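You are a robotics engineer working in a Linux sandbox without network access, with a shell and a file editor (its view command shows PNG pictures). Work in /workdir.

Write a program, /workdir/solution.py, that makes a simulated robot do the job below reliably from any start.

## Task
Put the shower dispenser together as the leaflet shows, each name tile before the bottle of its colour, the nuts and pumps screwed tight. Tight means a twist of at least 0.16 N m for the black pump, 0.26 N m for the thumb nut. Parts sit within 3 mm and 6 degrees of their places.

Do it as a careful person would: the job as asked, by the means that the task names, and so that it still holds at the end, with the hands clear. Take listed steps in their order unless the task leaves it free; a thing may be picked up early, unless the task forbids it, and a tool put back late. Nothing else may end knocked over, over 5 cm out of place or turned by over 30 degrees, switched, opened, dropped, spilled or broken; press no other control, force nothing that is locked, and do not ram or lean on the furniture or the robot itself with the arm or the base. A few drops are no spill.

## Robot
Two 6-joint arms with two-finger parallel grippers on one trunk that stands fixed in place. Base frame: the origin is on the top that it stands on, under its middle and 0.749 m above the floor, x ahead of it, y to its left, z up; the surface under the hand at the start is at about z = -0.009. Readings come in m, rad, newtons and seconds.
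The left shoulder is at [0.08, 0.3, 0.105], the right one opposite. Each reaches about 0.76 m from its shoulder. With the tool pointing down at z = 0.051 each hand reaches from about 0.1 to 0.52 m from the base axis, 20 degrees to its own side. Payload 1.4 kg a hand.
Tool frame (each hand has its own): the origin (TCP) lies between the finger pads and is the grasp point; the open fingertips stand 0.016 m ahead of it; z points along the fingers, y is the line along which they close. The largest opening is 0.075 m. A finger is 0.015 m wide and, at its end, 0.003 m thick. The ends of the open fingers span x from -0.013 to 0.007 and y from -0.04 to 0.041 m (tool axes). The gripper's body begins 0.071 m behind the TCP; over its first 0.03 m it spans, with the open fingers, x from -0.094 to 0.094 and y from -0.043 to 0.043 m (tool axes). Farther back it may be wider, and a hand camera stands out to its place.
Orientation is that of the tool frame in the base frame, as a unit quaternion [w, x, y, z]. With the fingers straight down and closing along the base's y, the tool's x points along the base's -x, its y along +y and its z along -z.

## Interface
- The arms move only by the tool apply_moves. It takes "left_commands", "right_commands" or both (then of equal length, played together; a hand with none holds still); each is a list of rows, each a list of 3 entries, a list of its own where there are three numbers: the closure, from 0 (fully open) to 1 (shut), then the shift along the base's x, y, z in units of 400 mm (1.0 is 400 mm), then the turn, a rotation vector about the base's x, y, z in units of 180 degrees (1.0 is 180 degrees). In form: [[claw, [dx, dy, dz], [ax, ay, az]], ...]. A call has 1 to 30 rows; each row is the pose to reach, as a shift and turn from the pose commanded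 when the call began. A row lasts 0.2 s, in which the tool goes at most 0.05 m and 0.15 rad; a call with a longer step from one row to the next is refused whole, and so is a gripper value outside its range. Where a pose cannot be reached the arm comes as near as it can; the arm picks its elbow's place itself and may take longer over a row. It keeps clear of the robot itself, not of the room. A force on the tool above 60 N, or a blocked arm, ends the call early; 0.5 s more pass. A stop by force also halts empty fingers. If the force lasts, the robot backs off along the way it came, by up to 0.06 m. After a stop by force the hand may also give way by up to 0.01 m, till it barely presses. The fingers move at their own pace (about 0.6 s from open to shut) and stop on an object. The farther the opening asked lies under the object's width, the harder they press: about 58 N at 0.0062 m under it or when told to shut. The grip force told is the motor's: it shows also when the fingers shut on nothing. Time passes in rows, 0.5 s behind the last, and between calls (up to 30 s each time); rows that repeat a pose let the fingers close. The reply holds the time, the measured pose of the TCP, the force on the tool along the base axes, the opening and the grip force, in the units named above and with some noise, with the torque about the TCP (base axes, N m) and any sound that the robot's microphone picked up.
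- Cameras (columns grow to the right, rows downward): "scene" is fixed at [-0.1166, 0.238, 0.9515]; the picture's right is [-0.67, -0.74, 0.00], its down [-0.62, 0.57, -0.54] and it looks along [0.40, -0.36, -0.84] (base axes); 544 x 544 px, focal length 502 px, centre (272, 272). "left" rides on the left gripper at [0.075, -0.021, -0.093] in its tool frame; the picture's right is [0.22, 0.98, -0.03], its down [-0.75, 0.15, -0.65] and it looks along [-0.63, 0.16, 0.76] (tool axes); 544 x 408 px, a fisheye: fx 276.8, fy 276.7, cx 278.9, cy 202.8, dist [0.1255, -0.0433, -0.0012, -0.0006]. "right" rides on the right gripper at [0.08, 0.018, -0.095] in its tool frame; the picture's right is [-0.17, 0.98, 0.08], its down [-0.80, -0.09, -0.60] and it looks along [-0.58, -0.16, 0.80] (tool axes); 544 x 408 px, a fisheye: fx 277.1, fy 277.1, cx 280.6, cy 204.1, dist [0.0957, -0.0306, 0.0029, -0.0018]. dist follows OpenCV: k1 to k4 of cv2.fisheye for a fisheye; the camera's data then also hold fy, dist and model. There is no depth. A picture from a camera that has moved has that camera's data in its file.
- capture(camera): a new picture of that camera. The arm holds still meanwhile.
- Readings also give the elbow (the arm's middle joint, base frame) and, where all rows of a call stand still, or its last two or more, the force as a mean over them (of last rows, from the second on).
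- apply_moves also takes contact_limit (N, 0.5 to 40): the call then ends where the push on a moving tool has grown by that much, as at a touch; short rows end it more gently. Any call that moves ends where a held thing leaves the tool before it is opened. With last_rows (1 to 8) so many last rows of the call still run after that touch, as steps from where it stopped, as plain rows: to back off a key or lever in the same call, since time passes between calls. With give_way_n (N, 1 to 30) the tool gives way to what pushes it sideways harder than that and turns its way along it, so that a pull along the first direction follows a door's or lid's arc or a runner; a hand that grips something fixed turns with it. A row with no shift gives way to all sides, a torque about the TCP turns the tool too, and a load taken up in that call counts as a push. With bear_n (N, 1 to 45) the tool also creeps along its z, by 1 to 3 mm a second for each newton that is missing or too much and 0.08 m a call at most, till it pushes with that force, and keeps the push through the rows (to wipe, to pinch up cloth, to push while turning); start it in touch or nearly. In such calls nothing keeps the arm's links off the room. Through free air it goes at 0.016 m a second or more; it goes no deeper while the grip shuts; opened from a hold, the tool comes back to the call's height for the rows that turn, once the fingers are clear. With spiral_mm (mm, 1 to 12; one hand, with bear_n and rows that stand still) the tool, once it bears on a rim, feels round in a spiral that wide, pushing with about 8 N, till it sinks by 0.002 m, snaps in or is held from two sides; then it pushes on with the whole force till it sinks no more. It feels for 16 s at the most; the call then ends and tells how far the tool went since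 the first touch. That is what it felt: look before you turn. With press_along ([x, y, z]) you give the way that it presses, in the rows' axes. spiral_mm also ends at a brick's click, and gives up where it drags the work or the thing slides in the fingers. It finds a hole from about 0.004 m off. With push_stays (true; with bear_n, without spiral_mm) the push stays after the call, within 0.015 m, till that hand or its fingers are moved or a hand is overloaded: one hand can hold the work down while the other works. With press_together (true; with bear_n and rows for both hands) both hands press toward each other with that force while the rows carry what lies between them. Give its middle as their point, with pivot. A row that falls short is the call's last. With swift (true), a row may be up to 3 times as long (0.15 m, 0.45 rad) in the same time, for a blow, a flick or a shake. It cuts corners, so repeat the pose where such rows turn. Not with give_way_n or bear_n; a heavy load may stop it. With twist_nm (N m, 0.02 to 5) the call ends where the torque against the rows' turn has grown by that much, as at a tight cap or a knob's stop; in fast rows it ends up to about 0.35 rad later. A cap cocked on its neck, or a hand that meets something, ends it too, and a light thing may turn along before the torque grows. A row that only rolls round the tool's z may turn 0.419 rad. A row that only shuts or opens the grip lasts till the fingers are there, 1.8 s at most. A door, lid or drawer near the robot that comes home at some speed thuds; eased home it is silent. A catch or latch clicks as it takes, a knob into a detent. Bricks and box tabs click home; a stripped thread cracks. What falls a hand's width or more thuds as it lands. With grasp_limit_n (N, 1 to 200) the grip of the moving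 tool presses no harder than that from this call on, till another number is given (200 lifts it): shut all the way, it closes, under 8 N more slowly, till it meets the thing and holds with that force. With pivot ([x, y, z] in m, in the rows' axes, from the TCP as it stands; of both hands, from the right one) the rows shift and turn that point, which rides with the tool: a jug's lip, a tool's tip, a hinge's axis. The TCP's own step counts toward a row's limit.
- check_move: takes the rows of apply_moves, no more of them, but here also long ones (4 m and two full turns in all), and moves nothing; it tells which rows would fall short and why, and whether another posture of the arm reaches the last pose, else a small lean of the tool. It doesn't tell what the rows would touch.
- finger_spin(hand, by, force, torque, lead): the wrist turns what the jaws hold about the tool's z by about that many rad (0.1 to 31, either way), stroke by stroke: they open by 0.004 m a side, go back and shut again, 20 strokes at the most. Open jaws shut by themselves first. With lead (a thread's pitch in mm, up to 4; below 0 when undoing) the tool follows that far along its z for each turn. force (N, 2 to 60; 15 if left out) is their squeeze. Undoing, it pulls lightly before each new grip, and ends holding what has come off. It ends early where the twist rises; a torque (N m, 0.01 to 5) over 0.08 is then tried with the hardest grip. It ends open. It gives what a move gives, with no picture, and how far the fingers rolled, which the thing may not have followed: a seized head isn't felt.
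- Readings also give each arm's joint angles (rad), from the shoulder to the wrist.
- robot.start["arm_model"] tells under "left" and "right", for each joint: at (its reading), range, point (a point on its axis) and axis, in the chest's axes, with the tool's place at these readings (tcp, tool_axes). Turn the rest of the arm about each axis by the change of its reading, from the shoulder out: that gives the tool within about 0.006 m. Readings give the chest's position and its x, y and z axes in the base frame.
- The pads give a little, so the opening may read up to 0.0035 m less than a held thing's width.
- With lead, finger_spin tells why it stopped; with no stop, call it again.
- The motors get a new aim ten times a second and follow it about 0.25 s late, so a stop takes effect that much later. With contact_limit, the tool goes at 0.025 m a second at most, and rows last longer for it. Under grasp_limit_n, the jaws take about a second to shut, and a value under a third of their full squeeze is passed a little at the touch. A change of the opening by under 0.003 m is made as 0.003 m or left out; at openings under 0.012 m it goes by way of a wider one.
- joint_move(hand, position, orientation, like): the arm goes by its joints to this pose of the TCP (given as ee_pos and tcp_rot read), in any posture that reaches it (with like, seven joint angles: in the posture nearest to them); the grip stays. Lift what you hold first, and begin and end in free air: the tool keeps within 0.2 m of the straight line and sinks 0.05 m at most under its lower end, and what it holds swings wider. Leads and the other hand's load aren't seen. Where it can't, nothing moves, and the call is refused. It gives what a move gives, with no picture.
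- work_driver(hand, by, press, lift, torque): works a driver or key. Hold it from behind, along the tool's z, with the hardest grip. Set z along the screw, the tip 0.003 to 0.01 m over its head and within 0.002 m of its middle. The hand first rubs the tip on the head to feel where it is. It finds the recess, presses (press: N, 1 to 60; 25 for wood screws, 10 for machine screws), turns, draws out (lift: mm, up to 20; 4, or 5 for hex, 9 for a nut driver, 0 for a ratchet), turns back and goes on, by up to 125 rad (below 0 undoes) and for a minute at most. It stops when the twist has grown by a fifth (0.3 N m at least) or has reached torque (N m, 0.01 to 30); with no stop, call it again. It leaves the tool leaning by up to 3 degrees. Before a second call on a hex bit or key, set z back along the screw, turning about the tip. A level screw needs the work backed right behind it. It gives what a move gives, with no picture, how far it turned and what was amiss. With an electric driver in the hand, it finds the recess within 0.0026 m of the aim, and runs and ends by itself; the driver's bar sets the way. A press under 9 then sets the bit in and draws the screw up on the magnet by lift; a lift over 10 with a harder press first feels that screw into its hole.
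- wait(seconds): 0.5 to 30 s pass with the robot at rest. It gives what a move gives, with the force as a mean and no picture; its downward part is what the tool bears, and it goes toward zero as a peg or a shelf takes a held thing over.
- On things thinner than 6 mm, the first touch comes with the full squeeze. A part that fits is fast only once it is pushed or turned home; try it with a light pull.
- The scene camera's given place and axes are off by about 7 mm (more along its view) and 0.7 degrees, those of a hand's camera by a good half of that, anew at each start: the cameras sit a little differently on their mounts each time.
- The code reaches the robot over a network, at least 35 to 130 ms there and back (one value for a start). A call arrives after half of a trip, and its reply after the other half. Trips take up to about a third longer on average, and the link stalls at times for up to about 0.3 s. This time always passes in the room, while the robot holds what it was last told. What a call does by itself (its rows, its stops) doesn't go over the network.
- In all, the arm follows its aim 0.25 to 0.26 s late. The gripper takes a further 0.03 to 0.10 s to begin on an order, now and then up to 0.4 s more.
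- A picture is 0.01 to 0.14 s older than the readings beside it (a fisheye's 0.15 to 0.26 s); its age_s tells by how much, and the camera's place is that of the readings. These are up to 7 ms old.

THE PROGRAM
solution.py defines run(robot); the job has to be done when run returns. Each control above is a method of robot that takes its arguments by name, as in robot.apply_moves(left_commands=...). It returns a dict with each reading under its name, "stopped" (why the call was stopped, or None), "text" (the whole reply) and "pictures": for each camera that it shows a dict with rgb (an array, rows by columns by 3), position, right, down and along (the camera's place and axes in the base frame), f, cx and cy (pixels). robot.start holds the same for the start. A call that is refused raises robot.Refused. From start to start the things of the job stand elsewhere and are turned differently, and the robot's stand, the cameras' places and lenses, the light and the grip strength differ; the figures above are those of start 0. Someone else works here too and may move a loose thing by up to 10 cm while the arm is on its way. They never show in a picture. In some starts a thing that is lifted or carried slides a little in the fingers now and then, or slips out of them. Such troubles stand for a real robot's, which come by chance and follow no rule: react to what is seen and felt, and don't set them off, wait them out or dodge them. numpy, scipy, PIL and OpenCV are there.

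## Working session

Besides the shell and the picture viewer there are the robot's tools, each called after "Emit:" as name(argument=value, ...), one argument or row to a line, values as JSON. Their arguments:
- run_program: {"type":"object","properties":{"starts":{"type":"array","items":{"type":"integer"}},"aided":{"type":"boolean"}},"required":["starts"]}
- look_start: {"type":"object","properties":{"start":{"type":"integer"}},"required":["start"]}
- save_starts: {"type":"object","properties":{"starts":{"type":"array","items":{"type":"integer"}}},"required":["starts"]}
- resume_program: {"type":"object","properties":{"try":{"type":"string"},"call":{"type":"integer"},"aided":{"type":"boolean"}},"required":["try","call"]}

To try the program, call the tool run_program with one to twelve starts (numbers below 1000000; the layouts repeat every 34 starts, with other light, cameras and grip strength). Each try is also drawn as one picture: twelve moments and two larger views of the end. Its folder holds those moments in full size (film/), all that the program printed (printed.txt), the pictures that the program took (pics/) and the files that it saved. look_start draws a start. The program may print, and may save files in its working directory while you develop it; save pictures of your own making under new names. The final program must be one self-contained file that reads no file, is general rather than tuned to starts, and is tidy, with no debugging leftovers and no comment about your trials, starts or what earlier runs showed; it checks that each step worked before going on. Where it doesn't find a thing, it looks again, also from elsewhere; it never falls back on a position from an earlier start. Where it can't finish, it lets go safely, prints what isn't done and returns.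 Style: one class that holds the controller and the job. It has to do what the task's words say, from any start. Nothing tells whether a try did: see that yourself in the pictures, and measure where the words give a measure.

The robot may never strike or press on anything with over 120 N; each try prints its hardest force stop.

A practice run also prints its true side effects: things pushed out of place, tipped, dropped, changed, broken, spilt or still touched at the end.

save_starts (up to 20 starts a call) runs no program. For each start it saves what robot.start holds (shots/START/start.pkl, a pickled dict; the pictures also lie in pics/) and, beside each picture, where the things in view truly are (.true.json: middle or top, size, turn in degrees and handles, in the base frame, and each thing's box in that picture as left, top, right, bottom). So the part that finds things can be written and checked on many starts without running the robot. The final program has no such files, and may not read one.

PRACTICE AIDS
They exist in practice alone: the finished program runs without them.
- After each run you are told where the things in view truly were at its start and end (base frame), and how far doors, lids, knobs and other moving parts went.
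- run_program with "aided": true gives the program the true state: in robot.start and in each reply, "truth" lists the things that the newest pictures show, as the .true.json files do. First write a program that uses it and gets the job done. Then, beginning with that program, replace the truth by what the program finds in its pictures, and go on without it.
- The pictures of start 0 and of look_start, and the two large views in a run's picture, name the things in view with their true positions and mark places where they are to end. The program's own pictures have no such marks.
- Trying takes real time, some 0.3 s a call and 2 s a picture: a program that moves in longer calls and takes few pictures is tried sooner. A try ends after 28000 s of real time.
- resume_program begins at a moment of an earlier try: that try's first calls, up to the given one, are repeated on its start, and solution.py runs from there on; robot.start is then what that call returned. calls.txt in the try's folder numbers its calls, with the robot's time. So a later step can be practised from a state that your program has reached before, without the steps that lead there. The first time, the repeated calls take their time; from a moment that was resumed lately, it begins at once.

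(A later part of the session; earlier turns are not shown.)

```bash
cd /workdir; cat src/40_finding.py src/45_grips.py src/50_motion.py src/55_paths.py
```

```text
# ---------------------------------------------------------------- finding things

def flat(across, turning, up=0.0005, tipping=0.0):
    """Spread of a pose for fit_outline."""
    return np.diag([across, across, up, tipping, tipping, turning])


def paint(mask, points, value):
    """Fill the points' hull in a mask of the table map."""
    cells = (points[:, 1::-1] - [MAP_Y[0], MAP_X[0]]) / CELL
    cv2.fillConvexPoly(mask, cv2.convexHull(cells.astype(np.int32)), value)


def bare_area(table, things):
    """A mask of the map: the table less what stands on it."""
    area = np.full((len(MAP_X), len(MAP_Y)), table is None, np.uint8)
    if table:
        paint(area, corners_of(table)[0], 1)
    for corners in itertools.chain(*map(corners_of, things)):
        if corners[:, 2].min() < 0.02 and corners[:, 2].max() > 0.0135:
            paint(area, corners, 0)
    return cv2.erode(area, np.ones((5, 5), np.uint8))


def mosaic(views, height, blockers):
    """The detail of all views, laid over each other on the table map raised to the given height."""
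    total = np.zeros((len(MAP_X), len(MAP_Y), 3), np.float32)
    count = np.zeros(total.shape[:2], np.float32)
    solids = [corners for thing in blockers for corners in corners_of(thing) if corners[:, 2].max() > height + 0.02]
    for view in views:
        pixels, seen = map_pixels(view, height)
        eye = view.pose[:3, 3]
        for corners in solids:
            drop = np.clip(eye[2] - corners[:, 2:], 0.05, eye[2] - height)
            paint(seen, eye + (corners - eye) * (eye[2] - height) / drop, 0)
        detail = np.log(view.rgb + np.float32(15))
        detail -= cv2.blur(detail, (31, 31))
        cv2.accumulate(sample(detail, pixels), total, seen)
        count += seen
    return total / (count[..., None] + 1)


def peaks_of(scores, count):
    """Rows and columns of the highest scores that lie apart."""
    for _ in range(count):
        cell = cv2.minMaxLoc(scores)[3]
        cv2.circle(scores, cell, 10, 0, -1)
        yield cell[::-1]


def plan_view(shape, rest):
    """Height of the resting shape's main outline from above, and its points, directions and contrasts."""
    above = Record(pose=shift(0.01, 0.02, 20) @ turn("x", np.pi), focal=1, centre=1, bend=[1], free=np.ones((3, 3)),
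                   blockers=[])
    trace = outline(above, shape, rest)
    points = apply(rest, trace.points)
    level = np.abs(points[:, 2] - points[:, 2:]) < 0.009
    chosen = np.flatnonzero(level[level.sum(1).argmax()])
    chosen = chosen[np.linspace(0, len(chosen) - 1, min(len(chosen), 60)).astype(int)]
    directions = np.arctan2(-trace.normals[chosen, 1], trace.normals[chosen, 0])
    return points[chosen, 2].mean(), points[chosen], directions, trace.contrast[chosen]


def likely_poses(views, shape, rest, yaws, area, blockers, count):
    """The poses on the table, within the area (a mask of the map), that fit the pictures best."""
    height, points, directions, contrasts = plan_view(shape, rest)
    detail = mosaic(views, height, blockers)
    along_x, along_y = (cv2.Sobel(detail, -1, dx, 1 - dx, scale=0.25) for dx in (0, 1))
    rows, columns = np.nonzero(area)
    top, bottom, left, right = rows.min(), rows.max() + 1, columns.min(), columns.max() + 1
    pad = int(length(points).max() / CELL) + 2

    @functools.cache
    def response(sector, contrast):
        cosine, sine = math.cos(sector * np.pi / 8), math.sin(sector * np.pi / 8)
        across, along = cosine * along_x + sine * along_y, cosine * along_y - sine * along_x
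        if any(contrast):
            across, along = (cv2.transform(slope, -np.array([contrast])) for slope in (across, along))
        else:
            across, along = (np.sqrt(cv2.transform(slope ** 2, np.ones((1, 3)))) for slope in (across, along))
        strength = cv2.dilate(np.maximum(across - np.abs(along), 0), None) ** 2
        return np.pad((255 * strength / (strength + 0.07 ** 2)).astype(np.uint8), pad)

    best = np.zeros((bottom - top, right - left), np.float32)
    best_yaw = np.zeros_like(best)
    sides = (directions * 2 / np.pi).round().astype(int) % 4
    for yaw in np.arange(*yaws, 2.5 / pad):
        cells = (apply(turn("z", yaw), points)[:, :2] / CELL).round().astype(int) + pad
        sectors = ((directions + yaw) * 8 / np.pi).round() % np.where(contrasts.any(1), 16, 8)
        sums = [np.full(best.shape, 1 + 40 * n, np.uint16) for n in np.bincount(sides)]
        for (i, j), side, sector, contrast in zip(cells, sides, sectors, contrasts):
            sums[side] += response(sector, tuple(contrast))[top + i:bottom + i, left + j:right + j]
        score = np.prod(sums, 0, np.float32)
        best_yaw[score > best] = yaw
        np.maximum(best, score, out=best)
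    best *= area[top:bottom, left:right]
    return [shift(MAP_X[top + i], MAP_Y[left + j]) @ turn("z", float(best_yaw[i, j])) @ rest
            for i, j in peaks_of(best, count)]


def poses_by_darkness(views, shape, rest, yaws, area, blockers, count):
    """The like for a black thing: its first solid lies on one of the darkest spots, and all turns are tried."""
    darkness = -cv2.GaussianBlur(mosaic(views, rest[2, 3], blockers).max(-1), (0, 0), 3) * area
    for i, j in peaks_of(darkness, count):
        poses = shift(MAP_X[i], MAP_Y[j]) @ turn("z", np.arange(*yaws, 0.26)) @ rest @ shift(*-shape.solids[0, :3])
        near = best_views(views, Record(shape=shape, pose=poses[0]), blockers, 5)
        yield max((fit_outline(near, shape, pose, flat(0.004, 0.15, 0.003, 0.1), (0.008, 0.005), blockers)
                   for pose in poses), key=lambda fit: fit.share).pose


def best_views(views, thing, blockers, count=7):
    """The views that show most of the thing from nearby."""
    points = apply(thing.pose, thing.shape.edges[::9, :3])
    worth = [in_sight(v, points, blockers).mean() / length(v.pose[:3, 3] - centre_of(thing)) for v in views]
    return [views[n] for n in np.argsort(worth)[::-1][:count] if worth[n]]


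def fit_leaflet(views, table, blockers):
    """The best fit of the leaflet, which stands in the far half of the table."""
    guesses = [make_thing("leaflet", table.pose @ shift(x, y, 0.007) @ turn("x", LEAFLET_SLOPE))
               for x, y in zip(*grid(np.linspace(-0.18, 0.18, 7), (0.1, 0.15, 0.2, 0.25)))]
    return max((fit_outline(best_views(views, guess, blockers), guess.shape, guess.pose, flat(0.04, 0.15, 0.002, 0.005),
                            (0.06, 0.04, 0.03, 0.02, 0.01, 0.006), blockers, 0.05) for guess in guesses),
               key=lambda fit: fit.share)


def best_roll(views, thing, blockers):
    """The thing's pose, turned about its own axis to where it fits the views best."""
    poses = thing.pose @ turn("z", np.arange(0, 360, 12) * DEG)
    return max(poses, key=lambda pose: sum((agreement(outline(v, thing.shape, pose, blockers)) - 0.25).sum()
                                           for v in views))


def colours_at(views, points, blockers):
    seen = [sample(view.rgb, project(view, points))[in_sight(view, points, blockers)] for view in views]
    return np.vstack(seen + [(0, 0, 0)]) + 3.0


def name_up(views, tile, blockers):
    """The pose of a tile that lies flat, turned round if its lettering is not in its upper half."""
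    stripes = np.linspace((-0.7, 1, 0), (0.7, 1, 0), 9) + np.outer((0.26, 0.5, 0.74), Z)[:, None]
    low, middle, high = (colours_at(views, apply(tile.pose, s * tile.shape.high), blockers).mean() for s in stripes)
    turned = abs(low - middle) > abs(high - middle)
    return tile.pose @ shift(z=tile.shape.high[2] * turned) @ turn("y", np.pi * turned)


def redness_at(views, points, blockers):
    """A number that is high for orange, near zero for cream and low for teal."""
    red, green, _ = colours_at(views, points, blockers).T
    return np.median(np.log(red / green))


def redness_of(views, thing, blockers):
    points = thing.shape.centre + np.array([(-0.4, 0, 0.2), (0, 0, 0.25), (0.4, 0, 0.2)]) * thing.shape.high
    return redness_at(views, apply(thing.pose, points), blockers)


def colour_order(views, leaflet, blockers):
    """For teal, cream and orange, the place (0 to 2 from the left) that step 2 of the leaflet gives it."""
    spots = apply(leaflet.pose, LEAFLET_BOTTLES * leaflet.shape.high)
    return np.argsort([redness_at(views, spot[None], blockers) for spot in spots])
# ---------------------------------------------------------------- grips
# turns: the ways round its axis (deg) in which the part is the same to the fingers.
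# holds: the height of the point held, the part's width there, how far out on the fingers it lies, the turn
#   (deg) of the fingers round the part, and the hold's cost.
# leans: of the tool against the part's axis (deg), the best one first; above zero the camera is on top.
# back: how far the open hand stands off. lever: how far from its axis the part has to fit.
# mouths: where it may stick on the way down: the height over its seat, the level on the part that sticks, its play.
# tilts: by how much (deg) its top may lean to the stand's front as it goes in.

LIFT = 0.025
GRIPS = {
    "bottle": Record(turns=range(0, 360, 90), tilts=(0,),
                     holds=((0.09, 0.0475, 0, 0, 0), (0.07, 0.0475, 0, 0, 0), (0.05, 0.0475, 0, 0, 0.5),
                            (0.092, 0.0475, 0.012, 0, 3), *((0.12, 0.022, 0.007, around, 8) for around in (0, 30, 60))),
                     leans=(0, -85, -70, -55, -40, -30, -20, -10, 10, 20, 30, 45, 60, 70, 80),
                     back=0.045, weight=0.8, lever=0.024, mouths=((0.02, 0, 0.0012),)),
    "bar": Record(turns=(0, 180), tilts=(0, 2, 4), holds=((0.006, 0.038, 0.008, 0, 0), (0.006, 0.038, 0.0115, 0, 2)),
                  leans=(0, -40, -30, -20, -10, 10, 20, 30, 40),
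                  back=0.035, weight=1.5, lever=0.09, mouths=((0.026, 0, 0.0015), (0.016, 0, 0.0011))),
    "nut": Record(turns=range(0, 360, 15), tilts=(0,),
                  holds=((0.0105, 0.026, 0.008, 0, 0), (0.0125, 0.026, 0.008, 0, 0.5)),
                  leans=(0, -80, -65, -50, -40, -30, -20, -10, 10, 20, 35, 50, 65, 80),
                  back=0.035, weight=0.3, lever=0.007, mouths=((0.0034, 0, 0.001),)),
    "pump": Record(turns=range(0, 360, 12), tilts=(0,),
                   holds=((0.011, 0.031, 0.007, 0, 0), (0.005, 0.031, 0.009, 0, 1), (0.014, 0.031, 0.01, 0, 0.7),
                          (-0.03, 0.0044, 0.008, 0, 4), (-0.055, 0.0044, 0.008, 0, 5), (-0.078, 0.0044, 0.008, 0, 7),
                          (0.04, 0.02, 0.009, 0, 8)),
                   leans=(-60, -130, -115, -100, -88, -80, -70, -48, -36, 36, 48, 60, 72, 84, 100, 115, 130),
                   back=0.04, weight=0.3, lever=0.01, mouths=((0.0935, TUBE_Z, 0.004), (0.0085, 0, 0.0012))),
    "tile": Record(turns=(0, 180), tilts=(0, 3, 6),
                   holds=((0.026, 0.046, 0.007, 90, 0), (0.03, 0.046, 0.009, 90, 0.5), (0.027, 0.046, 0.0138, 90, 2),
                          (0.028, 0.006, 0.006, 0, 3), (0.026, 0.046, 0.016, 90, 6)),
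                   leans=(-35, -85, -75, -60, -45, -25, -15, 0, 15, 25, 35, 45, 55, 70, 85),
                   back=0.035, weight=0.1, lever=0.03, mouths=((0.012, 0, 0.0009),)),
}


def grips_of(part, scale):
    """The ways (hold and lean x turn) to hold the part: the tool's poses in its frame, the widths and the costs."""
    spec, solids = GRIPS[part.kind], part.shape.solids
    ways = np.array([(*hold, lean * DEG) for hold in spec.holds for lean in spec.leans]) * [scale, scale, 1, 1, 1, 1]
    height, width, out, around, cost, lean = ways.T[..., None]
    poses = shift(z=height) @ turn("z", (around + spec.turns) * DEG) @ turn("y", np.pi + lean) @ shift(0.002, 0, -out)
    out_of_sight = 60 * np.maximum(-height * np.sin(lean) - 0.025, 0)
    costs = np.tile(cost + out_of_sight + (np.abs(lean) - np.abs(lean[0])) ** 2, len(spec.turns))
    for row, tools, (level, size, *_) in zip(costs, poses, ways):
        untouched = solids[(solids[:, 0] != 0) | (np.abs(solids[:, 2] - level) > solids[:, 5] + 1e-6)]
        for bodies, opening, margin in ((solids, size + SPARE, 0.003), (untouched, size, 0.0048 * scale)):
            balls = carry(tools, hand_balls(0, opening)).reshape(-1, 4)
            free = distance_to(bodies, balls[:, :3]) - balls[:, 3]
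            row[free.reshape(len(row), -1).min(1) < margin] = np.inf
    return poses, np.broadcast_to(width, costs.shape), costs


def squeeze(free, snug, least, price):
    """The cost of so little room: 5 where it is snug, then up to the price more, and infinite under the least."""
    cost = 5 * snug / np.maximum(free, snug) + price * np.maximum(snug - free, 0) / (snug - least)
    return np.where(free > least, cost, np.inf)


def rise_of(part, scale):
    """How far over its seat the part is lined up."""
    return GRIPS[part.kind].mouths[0][0] * scale + 0.011
# ---------------------------------------------------------------- the job

# How much more twist is given than is asked for.
TWIST_MARGIN = 1.25
PARKED = np.array([0, -0.45, 1.15, 1.33, 0, 0])
# Postures (shoulder to roll) that keep the hand high and near its base, and the swings to look from.
SURVEY = (((-0.1, 1.3, 1.45, -0.8, 1.9), (-1.4, -0.7, 0, 0.7, 1.4)), ((-0.5, 1.9, 1.45, -1.2, 1.7), (1.2, 0, -1.2)),
          ((-0.3, 1.45, 1.45, 0, 0), (-0.8, 0, 0.8)), ((-0.5, 1.9, 1.45, 1.2, -1.7), (1.2, 0, -1.2)),
          ((-0.1, 1.3, 1.45, 0.8, -1.9), (-1.4, -0.7, 0, 0.7, 1.4)))


class DispenserAssembly:
    """Controls both arms and does the job. A step that doesn't work raises RuntimeError."""

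    def __init__(self, robot):
        self.robot = robot
        self.random = np.random.default_rng(0)
        self.arms = [make_arm(robot.start, "left", 1), make_arm(robot.start, "right", -1)]
        self.things = []
        self.stand = self.table = self.order = self.reply = self.move = None
        self.scale = 1.0
        self.read(robot.start)

    # ------------------------------------------------------------ moving

    def read(self, reply):
        """Take in the readings and work out where the hands truly are."""
        self.reply = reply
        for arm in self.arms:
            reading = read_joints(reply, arm.name, arm.side)
            arm.heading = np.clip(arm.heading + (reading[0] - arm.reading[0]) / TRIM_MEAN[10], -1, 1)
            arm.reading = reading
            arm.q = reading + self.error(arm, reading)
            arm.tool = tool_pose(arm.base, arm.q)
            arm.opening = reply[arm.name + "_gripper_width"]
            if arm.part:
                arm.part.pose = arm.tool @ invert(arm.grasp)

    def error(self, arm, q):
        return error_terms(q, arm.heading) @ arm.trim[JOINT_TRIMS]

    def sag(self, arm, q):
        """How far the joints give under the part that the hand holds."""
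        weight = GRIPS[arm.part.kind].weight if arm.part else 0.0
        return -weight * jacobian(arm.base, q, tool_pose(arm.base, q)[:3, 3])[2] / STIFFNESS

    def send(self, arm, aims, **options):
        """Command these true joint angles, one row for each; says whether a limit on the twist ended the move."""
        if not (self.room(arm, np.array(aims)) > -0.15).all():
            raise RuntimeError("a pose is out of reach")
        commands = np.clip([q - self.error(arm, q) - self.sag(arm, q) for q in aims], JOINT_LOW, JOINT_HIGH)
        commands = subdivide([arm.command, *commands], 0.048)
        for first in range(0, len(commands), 30):
            origin, batch = tool_pose(arm.stated_base, arm.command), commands[first:first + 30]
            steps = [gap(origin, pose) for pose in tool_pose(arm.stated_base, batch)]
            rows = [[arm.closure, (step[:3] / 0.4).tolist(), (step[3:] / np.pi).tolist()] for step in steps]
            self.read(self.robot.apply_moves(**{arm.name + "_commands": rows}, **options))
            arm.command, stop = batch[-1], self.reply["stopped"] or ""
            if stop or "out of reach" in self.reply["text"]:
                self.hold_still(arm)
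                if "torque" not in stop and (stop or length(arm.reading - commands[-1]) > 0.08):
                    raise RuntimeError(stop or "the %s arm falls short" % arm.name)
                return bool(stop)
        return False

    def hold_still(self, stopped):
        """Make the measured poses the commanded ones, which are unknown for both arms once one has been stopped."""
        for arm in (self.other(stopped), stopped):
            arm.command = arm.reading
            with contextlib.suppress(self.robot.Refused):
                self.read(self.robot.joint_move(hand=arm.name, position=self.reply[arm.name + "_ee_pos"],
                                                orientation=self.reply[arm.name + "_tcp_rot"],
                                                like=self.reply[arm.name + "_joint angles"]))

    def follow(self, arm, aims):
        """Move through these joint angles, each joint's command leading by its friction."""
        leading = aims + 0.88 * lead_for(arm, aims, np.tanh(np.diff([arm.q, *aims], axis=0) * len(aims) / 0.004))
        self.send(arm, [*leading, leading[-1], leading[-1], aims[-1]])

    def glide(self, arm, goal, step=0.008):
        """Move the tool in a straight line, by step (m) in each row."""
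        self.follow(arm, joint_angles(arm.base, between(arm.tool, goal, step)))

    def settle(self, arm, goal, tolerance=0.001, point=0 * Z, weights=np.diag([1, 1, 0.5, 0.03, 0.03, 0.03])):
        """Coax a few joints at a time through their friction until this point of the tool is where it should be.

        What the friction turns out to be beyond the expected is kept as the arm's drag.
        """
        goal = goal @ shift(*point)
        choices = weights @ jacobian(arm.base, arm.q, goal[:3, 3]) * JOINT_SETS[:, None]
        for _ in range(9):
            miss, start = weights @ gap(arm.tool @ shift(*point), goal), arm.q
            if np.abs(miss).max() < tolerance:
                return
            steps = np.linalg.pinv(choices) @ miss * JOINT_SETS
            leads = lead_for(arm, [start], np.sign(steps))
            doubts = JERK * np.abs(leads) + 0.1 * np.abs(steps)
            left = np.c_[dot(choices, steps[:, None]) - miss, length(choices * doubts[:, None])]
            best = (length(left) + (self.room(arm, start + steps) < min(self.room(arm, start), -0.005) - 1e-4)).argmin()
            step = steps[best] / max(1, length(steps[best]) / 0.08)
            self.send(arm, [start + step + np.clip(0.2 * step, -0.002, 0.002) + leads[best]] * 3 + [start + step])
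            made = (arm.q - start) * np.sign(step)
            lack = np.clip(0.6 * (np.abs(step) - made), -0.008, 0.008) + 0.0015 * (made < 0.0015)
            arm.drag = np.clip(arm.drag + lack * [step < 0, step > 0], -0.5 * DEAD_BAND, 0.025)
        arm.drag = 0.5 * arm.drag

    def dip(self, arm, depth):
        """Lower or raise the hand by the shoulder alone, which keeps its aim."""
        angle = -depth / jacobian(arm.base, arm.q, arm.tool[:3, 3])[2, 1]
        self.follow(arm, arm.q + np.outer(np.linspace(0, angle, 5)[1:], np.eye(6)[1]))

    def open_to(self, arm, opening, force=200):
        arm.closure = float(np.clip(1 - opening / FULL_OPENING, 0, 1))
        for _ in range(4):
            self.send(arm, [arm.q] * 2, grasp_limit_n=force)
            if abs(arm.opening - opening) < 0.003 or self.reply[arm.name + "_finger_force"] > min(0.8 * force, 25):
                return
    # ------------------------------------------------------------ keeping clear

    def other(self, arm):
        return self.arms[arm is self.arms[0]]

    def besides(self, *excepted):
        return [thing for thing in self.things if not any(thing is other for other in excepted)]

    def room(self, arm, q):
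        """How far the joints are from their limits; negative where they can't take these angles."""
        points, axes, _ = linkage(shift(), q)
        outreach = dot(points[..., 4, :], np.cross(axes[..., 1, :], Z))
        q = q - arm.trim[:6]
        room = np.minimum(np.minimum(q - JOINT_LOW, JOINT_HIGH - q).min(-1) - 0.03, 4 * (outreach - 0.06))
        return np.nan_to_num(room, nan=-1.0)

    def balls(self, arm, q, opening=None):
        """Balls that fill the hand (as it is, or empty with this opening) and the arm, for each row of joint angles."""
        points, axes, tool = linkage(arm.base, q)
        local = hand_balls(arm.side, opening or arm.opening)
        if arm.part and not opening:
            edges = arm.part.shape.edges[::7]
            local = np.r_[local, np.c_[apply(invert(arm.grasp), edges[:, :3]), edges[:, 12]]]
        return carry(tool, local), link_balls(points, axes)

    def clearances(self, arm, q, things, opening=None):
        """For each row of joint angles, the distances (up to 0.04) to each thing, to both arms and to the table.

        With an opening, this looks ahead to an empty hand that works while the other arm is parked.
        While a bottle is unaccounted for, the table counts as that high.
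        """
        hand, links = self.balls(arm, q, opening)
        balls = np.concatenate([hand, links[:, 2:]], 1)
        posture = PARKED if opening else self.other(arm).q
        others = np.concatenate(self.balls(self.other(arm), posture[None]), 1)[0] + [0, 0, 0, 0.015]
        other = make_thing("robot", shift(), pieces=[cluster(np.r_[others[:-30:5], others[-30:]])])
        columns = [clearance(balls, thing) for thing in [*things, other]]
        offsets, upper_arm = hand[..., :3] - links[:, :1, :3], links[:, 3:4, :3] - links[:, :1, :3]
        offsets -= np.clip(dot(offsets, upper_arm) / dot(upper_arm, upper_arm), 0, 1)[..., None] * upper_arm
        table = 0.12 * (self.missing("bottle") > 0)
        columns += [(length(offsets) - hand[..., 3]).min(1) - 0.045, (balls[..., 2] - balls[..., 3]).min(1) - table]
        return np.minimum(np.stack(columns, 1), 0.04)

    def route(self, arm, goal):
        """A clear joint path to the goal: the shortest in a random road map, whose roads are tested as needed."""
        if not self.room(arm, goal) > -0.03:
            raise RuntimeError("a pose is out of reach")
        ends, things = np.array([arm.q, goal]), self.besides(arm.part)
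        tightest = self.clearances(arm, ends, things) - 0.002
        least_room = min(0, self.room(arm, ends).min()) - 0.001

        def clear(q):
            away = length(tool_pose(arm.base, q)[:, None, :3, 3] - tool_pose(arm.base, ends)[:, :3, 3])
            margin = np.minimum((tightest + 6 * berth * away[..., None]).min(1), berth)
            return (self.clearances(arm, q, things) > margin).all(1) & (self.room(arm, q) > least_room)

        for count, berth in ((0, 0.02), (150, 0.02), (400, 0.02), (400, 0.01), (900, 0.005)):
            nodes = self.random.dirichlet([0.4] * 3, count) @ [*ends, PARKED]
            nodes += self.random.normal(size=(count, 6)) * self.random.uniform(0.03, 0.2 + count / 1500, (count, 1))
            nodes = np.vstack([nodes, *arm.trail[:count]])
            nodes = np.r_[ends, nodes[clear(nodes)]]
            roads = length((nodes[:, None] - nodes) * [1, 1, 0.8, 0.6, 0.5, 0.3]) + 0.05
            path = shortest_way(roads ** (1 + count / 1000), lambda pair: clear(subdivide(nodes[pair], 0.008)).all())
            if path:
                arm.trail = [*nodes[path], *arm.trail[:20]]
                return nodes[path]
        raise RuntimeError("there is no clear way for the %s arm" % arm.name)

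    def travel(self, arm, goal):
        """Go to these joint angles by a clear way, slowly where it is tight."""
        if not self.other(arm).part and goal is not PARKED:
            self.park(self.other(arm))
        path, aims, arm.drag = self.route(arm, goal), [], 0.0
        for leg in zip(path, path[1:]):
            steps = subdivide(leg, 0.004)
            free = self.clearances(arm, steps, self.besides(arm.part)).min(1)
            rows = np.cumsum(0.004 / np.clip(1.1 * np.minimum(free, 0.008 * np.arange(len(free), 0, -1)), 0.008, 1))
            aims.extend(steps[np.flatnonzero(np.diff(np.floor(rows), append=-1))])
        self.follow(arm, np.array(aims))

    def parked(self, arm):
        return np.abs(arm.q - PARKED).max() < 0.1

    def park(self, arm):
        if not self.parked(arm):
            self.travel(arm, PARKED)
```

```bash
cd /workdir; cat src/60_seeing.py src/65_planning.py
```

```text
    # ------------------------------------------------------------ seeing

    def look(self, arm):
        """A picture from the hand's camera, with the camera's true pose."""
        view = make_view(self.robot.capture(camera=arm.name)["pictures"][arm.name])
        view.arm, view.opening, view.reading, view.pose = arm, arm.opening, arm.reading, arm.tool @ arm.camera
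        view.terms = error_terms(arm.reading, arm.heading)
        view.free, view.blockers = free_mask(view), [hand_of(self.other(arm))]
        return view

    def viewpoint(self, arm, point, distance, dislike, blockers):
        """Cost and joint angles of a good place to see the point from; dislike rates the directions from it."""
        around, tilt, far, roll, up, aside = self.random.uniform(
            (-np.pi, 0.1, 0.85, -np.pi, -0.45, -0.4), (np.pi, 1.3, 1.6, np.pi, -0.15, 0.4), (2500, 6)).T
        cameras = (shift(*point) @ turn("z", around) @ turn("y", tilt + np.pi) @ shift(z=-far * distance)
                   @ turn("z", roll) @ turn("x", up) @ turn("y", aside))
        q = joint_angles(arm.base, cameras @ invert(arm.camera))
        cost = far + dislike(unit(cameras[:, :3, 3] - point)) + 0.1 * length(q - arm.q)
        for thing in blockers:
            cost += 2 * hidden_by(thing.shape, thing.pose, point, cameras[:, :3, 3], 0.003)
        fit = np.flatnonzero((self.room(arm, q) > 0) & (np.abs(q[:, 0]) < 1.7))
        fit = fit[self.clearances(arm, q[fit], self.things).min(1) > 0.03]
        return min(((cost[n], arm, q[n]) for n in fit), key=lambda option: option[0], default=(np.inf, arm, PARKED))

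    def look_at(self, point, distance, count, excepted=None, arms=None):
        """Pictures of the point from different sides."""
        views = []

        def dislike(ways):
            return (np.arccos(ways[:, 2]) - 0.5) ** 2 + sum(
                np.maximum(0.7 - length(ways - unit(view.pose[:3, 3] - point)), 0) for view in views)

        for _ in range(count):
            options = [self.viewpoint(arm, point, distance, dislike, self.besides(excepted))
                       for arm in arms or self.arms]
            _, arm, q = min(options, key=lambda option: option[0] + 0.4 * self.parked(option[1]))
            with contextlib.suppress(RuntimeError):
                self.travel(arm, q)
                views.append(self.look(arm))
        return views

    def survey(self, views):
        """Add pictures of the table from high up, from all postures that the walls allow and that are new."""
        for arm in self.arms:
            for q in (np.r_[swing, posture] for posture, swings in SURVEY for swing in swings):
                options = q + arm.trim[:6] - np.outer(np.arange(0, 0.6, 0.1), [arm.side, 0, 0, 0, 0, 0])
                for q in options[self.clearances(arm, options, self.things).min(1) > 0.025][:1]:
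                    if all(view.arm is not arm or length(view.reading - q) > 0.3 for view in views):
                        self.travel(arm, q)
                        if arm.opening > 0.016:
                            self.open_to(arm, 0.013)
                        views.append(self.look(arm))

    def refit(self, views, thing, reaches=(0.006, 0.004, 0.003)):
        """Correct the pose of a thing that lies loose, and say what share of its outline is there.

        A single view changes the pose only a little, unless it shows clearly that the thing has moved.
        """
        blockers = self.besides(thing)
        views = best_views(views, thing, blockers)
        if len(views) > 1:
            spread = flat(reaches[0], 0.15, 0.003 if thing.kind in ("pump", "bar", "tile") else 0.001,
                          0.12 if thing.kind == "pump" else 0.005)
            fit = fit_outline(views, thing.shape, thing.pose, spread, reaches, blockers)
            if thing.kind in ("pump", "bottle") and fit.share > 0.25:
                thing.pose = fit.pose
                fit = fit_outline(views, thing.shape, best_roll(views, thing, blockers), spread, reaches, blockers)
        else:
            near, far = (fit_outline(views, thing.shape, thing.pose, spread, reaches, blockers)
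                         for spread in (flat(0.002, 0.003), flat(reaches[0], 0.15)))
            fit = far if far.share > near.share + 0.2 else near
        thing.pose = fit.pose
        if thing.kind == "pump" and len(views) > 1:
            return min(fit.share, fit.marked_share)
        return max(fit.share, (fit.share + fit.marked_share) / 2 * (thing.kind == "bottle"))

    def measure_stand(self, views, stand, reaches):
        """Correct the stand's pose and size, and say what share of its outline is there."""
        blockers = self.besides(stand)
        fit = fit_outline(best_views(views, stand, blockers, 12), stand.shape, stand.pose, flat(0.005, 0.05),
                          reaches, blockers, 0.05)
        stand.pose, stand.shape = fit.pose, make_shape([(stand.shape.solids, stand.shape.edges)], fit.factor)
        return fit.share

    def all_of(self, kind):
        return [thing for thing in self.things if thing.kind == kind]

    def missing(self, kind):
        return STOCK[kind][0] - len(self.all_of(kind))

    def adopt(self, views, kind, poses):
        """Add things of this kind near those of the poses that the views bear out."""
        guesses = [make_thing(kind, pose, self.scale) for pose in poses]
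        shares = [self.refit(views, guess) for guess in guesses]
        for share, guess in sorted(zip(shares, guesses), key=lambda pair: -pair[0]):
            core = np.r_[corners_of(guess)[0].mean(0), 0][None, None]
            taken = any(clearance(core, thing)[0] < 0.008 * (thing.kind == kind) for thing in self.things)
            if share > STOCK[kind][1] and self.missing(kind) and not taken:
                guess.redness = redness_of(best_views(views, guess, self.things), guess, self.things)
                self.things.append(guess)

    def search(self, views, kind, ways=1):
        """Look through the views for what is missing of this kind, lying in its usual way or in more ways."""
        holders = self.all_of("tile holder") * (kind == "tile")
        poses = [holder.pose @ self.scaled(x, 0, 0.006) for holder in holders for x in PLACES]
        if self.missing(kind):
            shape, area = make_thing(kind, None, self.scale).shape, bare_area(self.table, self.things)
            finders = [(likely_poses, 8 * self.missing(kind))] + [(poses_by_darkness, 8)] * (kind == "pump")
            for rest in rests_of(kind, self.scale)[:ways * (ways > 1 or not holders)]:
                poses += [pose for finder, count in finders
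                          for pose in finder(views, shape, rest, (0, 2 * np.pi), area, self.things, count)]
            self.adopt(views, kind, poses)

    def scaled(self, x, y, z):
        return shift(x * self.scale, y * self.scale, z * self.scale)

    def find_stand(self, views):
        """Find the stand, and round it the table and the room that the arms may use."""
        self.things = robot_fixtures(self.arms)
        area = bare_area(None, self.things)
        guesses = [make_thing("stand", pose, scale) for scale in (0.95, 1.05) for pose in likely_poses(
            views, make_thing("stand", None, scale).shape, shift(), FACING, area, self.things, 2)]
        shares = [self.measure_stand(views, guess, (0.012, 0.006, 0.004, 0.003)) for guess in guesses]
        if max(shares) < STOCK["stand"][1]:
            raise RuntimeError("the stand is not to be seen")
        self.stand, self.table = guesses[np.argmax(shares)], make_thing("table", None)
        area = np.hypot(MAP_X[:, None] - self.stand.pose[0, 3], MAP_Y - self.stand.pose[1, 3]) < 0.1
        self.table.pose = likely_poses(views, self.table.shape, shift(), FACING, area, self.things, 1)[0]
        self.things += [self.stand, make_thing("walls", self.table.pose)]

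    def recalibrate(self, views):
        calibrate(self.arms, views, (8, 3))
        self.read(self.reply)
        self.measure_stand(views, self.stand, (0.008, 0.004, 0.002, 0.002))
        self.scale = self.stand.shape.radius / make_thing("stand", None).shape.radius

    def take_stock(self):
        """Calibrate the arms, read the leaflet and find all things."""
        sides = [box((0, side * 1.59, 0), (2, 2, 2), 9) for side in (1, -1)]
        self.things, views = robot_fixtures(self.arms) + [make_thing("walls", shift(), pieces=sides)], []
        for arm in self.arms:
            path = np.array([arm.q, arm.q, arm.q, PARKED])
            path[1:3, 1:4] = (0, 1.3, 1.45), PARKED[1:4]
            self.follow(arm, subdivide(path, 0.04))
        self.survey(views)
        calibrate(self.arms, views, (32, 10))
        self.read(self.reply)
        self.find_stand(views)
        self.survey(views)
        self.recalibrate(views)
        fit = fit_leaflet(views, self.table, self.things)
        leaflet = make_thing("leaflet", fit.pose, fit.factor)
        self.order = colour_order(best_views(views, leaflet, self.things), leaflet, self.things)
        self.things.append(leaflet)
        for kind in STOCK:
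            self.search(views, kind, 1 + (kind == "pump holder"))
        self.things += [make_thing("bar rest", shift(*bar.pose[:2, 3]) @ turn("z", yaw_of(bar.pose)), self.scale)
                        for bar in self.all_of("bar")]
        for arm in self.arms[::-1]:
            for swing, reach in ((0.3, 0.3), (-0.2, 0.42), (-0.8, 0.42), (-0.9, 0.25)):
                spot = arm.base @ turn("z", swing * arm.side) @ shift(reach, 0, -0.1)
                views += self.look_at(spot[:3, 3], 0.2, 2, arms=[arm])
        self.recalibrate(views)
        for thing in self.besides(self.stand):
            if thing.kind in STOCK:
                thing.shape = make_thing(thing.kind, None, self.scale).shape
                self.refit(views, thing, (0.008, 0.004, 0.003))
        for kind in STOCK:
            self.search(views, kind, 2)

    def loose(self, kind):
        return [thing for thing in self.all_of(kind) if thing.seat is None]

    def fitted(self, *kinds):
        return [thing for thing in self.things if thing.kind in kinds and thing.seat is not None]

    def inspect(self, kind, views):
        """Look closely at the loose parts of this kind whose poses are in doubt, and forget those that aren't there."""
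        for part in self.loose(kind):
            if not part.inspected:
                close = self.look_at(centre_of(part), 0.14 + part.shape.radius, 3, part)
                self.refit(close, part, (0.008, 0.005))
                part.inspected = self.refit(close, part, (0.005, 0.003, 0.002)) > STOCK[kind][1] - 0.03
                if kind == "tile" and part.pose[2, 2] < 0.5:
                    part.pose = name_up(close, part, self.besides(part))
                if not part.inspected:
                    self.things = self.besides(part)
                    views += close

    def locate(self, kind):
        """Make sure where the parts of this kind are; seek missing ones nearby, then from above, then from low down."""
        views = []
        self.inspect(kind, views)
        for stage in range(not views, 5):
            if not self.missing(kind) or (stage and self.loose(kind) and kind in THREADS):
                return
            if stage:
                self.survey(views)
            spots = [centre_of(thing) for thing in self.all_of("pump holder") + [self.stand]] * (stage == 2)
            spots += list(self.random.uniform((0.05, -0.65, 0), (0.6, 0.65, 0), (8 * (stage > 2), 3)))
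            for spot in spots:
                views += self.look_at(spot * [1, 1, 0] + 0.02 * Z, 0.27, 5 if stage == 2 else 2)
            self.search(views, kind, 2)
            self.inspect(kind, views)
        if self.missing(kind):
            raise RuntimeError("a %s is nowhere to be seen" % kind)

    def fit_stand(self, views, pose, reaches):
        """The fit of the stand, together with the bottles and the bar in it, near this pose."""
        parts = self.fitted("bottle", "bar")
        shape = make_shape([moved(self.stand.shape, 0 * Z)] + [moved(part.shape, part.seat[:3, 3]) for part in parts])
        level = shift(*pose[:2, 3]) @ turn("z", yaw_of(pose))
        return fit_outline(views, shape, level, flat(reaches[0] / 3, 2 * reaches[0], 0.001, 0.002), reaches,
                           self.besides(self.stand, *parts))

    def see_stand(self, views, alone=True):
        """The stand's pose as the views show it; in the end by its outline alone, since the parts in it have play."""
        near, far = (self.fit_stand(views, self.stand.pose, first + (0.006, 0.003, 0.002, 0.001))
                     for first in ((), (0.018, 0.012, 0.008)))
        fit = far if far.share > near.share + 0.15 else near
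        if fit.count > 80 and fit.share < 0.2:
            raise RuntimeError("the stand is not where it was")
        return fit_outline(views, self.stand.shape, fit.pose, alone * flat(0.0007, 0.003, 0), (0.002, 0.001),
                           self.besides(self.stand)).pose

    def see_seated(self, views, part, up):
        """The pose of a part in the stand, within the play that it has there."""
        return fit_outline(views, part.shape, part.pose, flat(0.001, 0, up), (0.002, 0.001), self.besides(part)).pose

    def set_stand(self, pose):
        self.stand.pose = pose
        for part in self.fitted(*SEATS):
            part.pose = pose @ part.seat

    def relocate_stand(self):
        """Find the stand again, in case that it has been moved."""
        views, reaches = self.look_at(centre_of(self.stand), 0.3, 4, self.stand), (0.02, 0.012, 0.006, 0.003)
        fit = self.fit_stand(views, self.stand.pose, reaches)
        if fit.share < 0.45:
            self.survey(views)
            others = self.besides(self.stand, *self.fitted(*SEATS))
            poses = likely_poses(views, self.stand.shape, shift(), FACING, bare_area(self.table, others), others, 6)
            fit = max(fit, *(self.fit_stand(views, pose, reaches) for pose in poses), key=lambda fit: fit.share)
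        self.set_stand(fit.pose)
    # ------------------------------------------------------------ planning

    def access(self, arm, part, tools, widths, rise):
        """What it costs to take or leave the part with the tool in these poses; infinite where it can't be done.

        The last of the margins to joint limits and to other things may be used up, at a high cost.
        Poses like those in which something has gone wrong with this part cost more.
        """
        back, things, cost = GRIPS[part.kind].back, self.besides(part), np.full(tools.shape[:-2], np.inf)
        for width in np.unique(widths):
            chosen = (widths == width) & (np.abs(tools[..., 2, 1]) < 0.7) & (tools[..., 2, 2] < 0)
            chosen[chosen] = self.room(arm, joint_angles(arm.base, tools[chosen])) > 0.01
            poses = tools[chosen]
            stages = [poses @ shift(z=-back * n / 2) for n in range(3)] + [shift(z=rise / n) @ poses for n in (1, 2)]
            q = joint_angles(arm.base, np.array(stages))
            value = squeeze(self.room(arm, q).min(0), 0.01, -0.02, 10) + 8 * poses[:, 2, 1] ** 2
            for angles in q:
                left = np.isfinite(value)
                free = self.clearances(arm, angles[left], things, width + SPARE)
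                value[left] += squeeze(free[:, :-1].min(1), 0.0006, -0.015, 40) + squeeze(free[:, -1], 4e-4, -0.002, 10)
            cost[chosen] = value
        for failed_arm, tool in part.failures:
            unlike = length(length((tools - tool) * [1.6, 1.6, 1.6, 6]))
            cost += 3 * len(part.failures) * (failed_arm is arm) * np.exp(-unlike ** 2)
        return cost

    def plan_stroke(self, part):
        """The grip from which a seated part can be turned farthest, and how far that is."""
        grips, widths, liking = grips_of(part, self.scale)
        costs = np.array([self.access(arm, part, part.pose @ grips, widths, 0) for arm in self.arms])
        costs += self.whim(part, costs.shape)
        onward = np.array([np.roll(costs, n, -1) for n in range(costs.shape[-1] // 2 + 1)])
        angles = np.linspace(0, np.pi, len(onward))[1:]
        costs = np.maximum.accumulate(onward)[1:] + liking + 8 / angles[:, None, None, None]
        steps, arm, way, around = np.unravel_index(costs.argmin(), costs.shape)
        return Record(cost=costs.min(), part=part, arm=self.arms[arm], grip=grips[way, around], width=widths[way, 0],
                      angle=angles[steps])

    def free_spots(self, part, lying):
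        """Poses on the bare table in which the part, found in the pose lying, may be put down for a while."""
        x, y, yaw = self.random.uniform((0.1, -0.5, 0), (0.5, 0.5, 2 * np.pi), (600, 3)).T
        rests = [shift(), shift(*-lying[:2, 3]) @ lying if lying[2, 2] < 0.5 and lying[2, 3] < 0.03 else shift()]
        if part.kind == "pump":
            rests = rests_of("pump", self.scale)[0] @ turn("z", [-np.arctan2(lying[2, 1], lying[2, 0]), 1.8, -1.8])
        poses = shift(x, y * np.abs(2 * y)) @ turn("z", yaw) @ self.random.choice(rests, len(x))
        points = part.shape.edges[::7, :3]
        balls = carry(poses, np.c_[points, np.full(len(points), 0.02)])
        inside = np.abs(apply(invert(self.table.pose), poses[:, :3, 3])[:, :2]) < np.array(TABLE_SIZE) / 2 - 0.1
        return poses[np.all([clearance(balls, thing) > 0 for thing in self.besides(part)], 0) & inside.all(1)][:80]

    def plan(self, part, seat, aside=False):
        """The best next move for a part: to its seat, or (always, if it is to go aside) to a spot on the way there."""
        grips, widths, liking = grips_of(part, self.scale)
        tilts = np.array(GRIPS[part.kind].tilts)
        seated = np.concatenate(seat @ turn("x", tilts[:, None, None] * DEG) @ grips, 1)
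        take, fit = (np.array([self.access(arm, part, tools, widths[:, :1], rise) for arm in self.arms]) for tools, rise
                     in ((part.pose @ grips, LIFT), (self.stand.pose @ seated, rise_of(part, self.scale))))
        eyes = (seated @ self.arms[0].camera)[..., :3, 3].reshape(-1, 3)
        for thing in self.fitted("bottle", "bar"):
            fit += 1.5 * hidden_by(thing.shape, thing.seat, seat[:3, 3], eyes, 0).reshape(fit.shape[1:])
        fit += tilts.repeat(grips.shape[1])
        take, places = take + liking + self.whim(part, take.shape), [None]
        leave = np.broadcast_to(fit.min(-1, keepdims=True), take.shape)[None]
        visit, costs = leave[:0], take + leave + 99 * aside
        for good_enough in (6, 12, 20):
            if costs.min() < good_enough or costs.min() < take.min() + fit.min() + good_enough - 4:
                break
            useful = np.any([cost < cost.min() + good_enough / 2 for cost in (take, leave[0] + liking)], (0, 1))
            spots = self.free_spots(part, part.pose)
            places.extend(spots)
            visit = np.r_[visit, np.full((len(spots), *take.shape), np.inf)]
            for n, arm in enumerate(self.arms):
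                visit[-len(spots):, n, useful] = self.access(arm, part, spots[:, None] @ grips[useful], widths[useful],
                                                             LIFT)
            for _ in range(2):
                onward = (visit + liking + leave.min(0)).min((1, 2, 3), keepdims=True)
                leave = np.r_[leave[:1], visit + onward + 2]
            costs = np.r_[costs[:1], take + leave[1:]]
        place, arm, way, around = np.unravel_index(costs.argmin(), costs.shape)
        return Record(cost=costs.min(), part=part, arm=self.arms[arm], grip=grips[way, around], width=widths[way, 0],
                      spot=places[place], seat=seated[way, fit[arm, way].argmin()] @ invert(grips[way, around]))

    def whim(self, part, shape):
        """Random costs for each arm and way, so that what has failed is tried differently."""
        return min(len(part.failures), 6) * self.random.random(shape[:2] + (1,))
```

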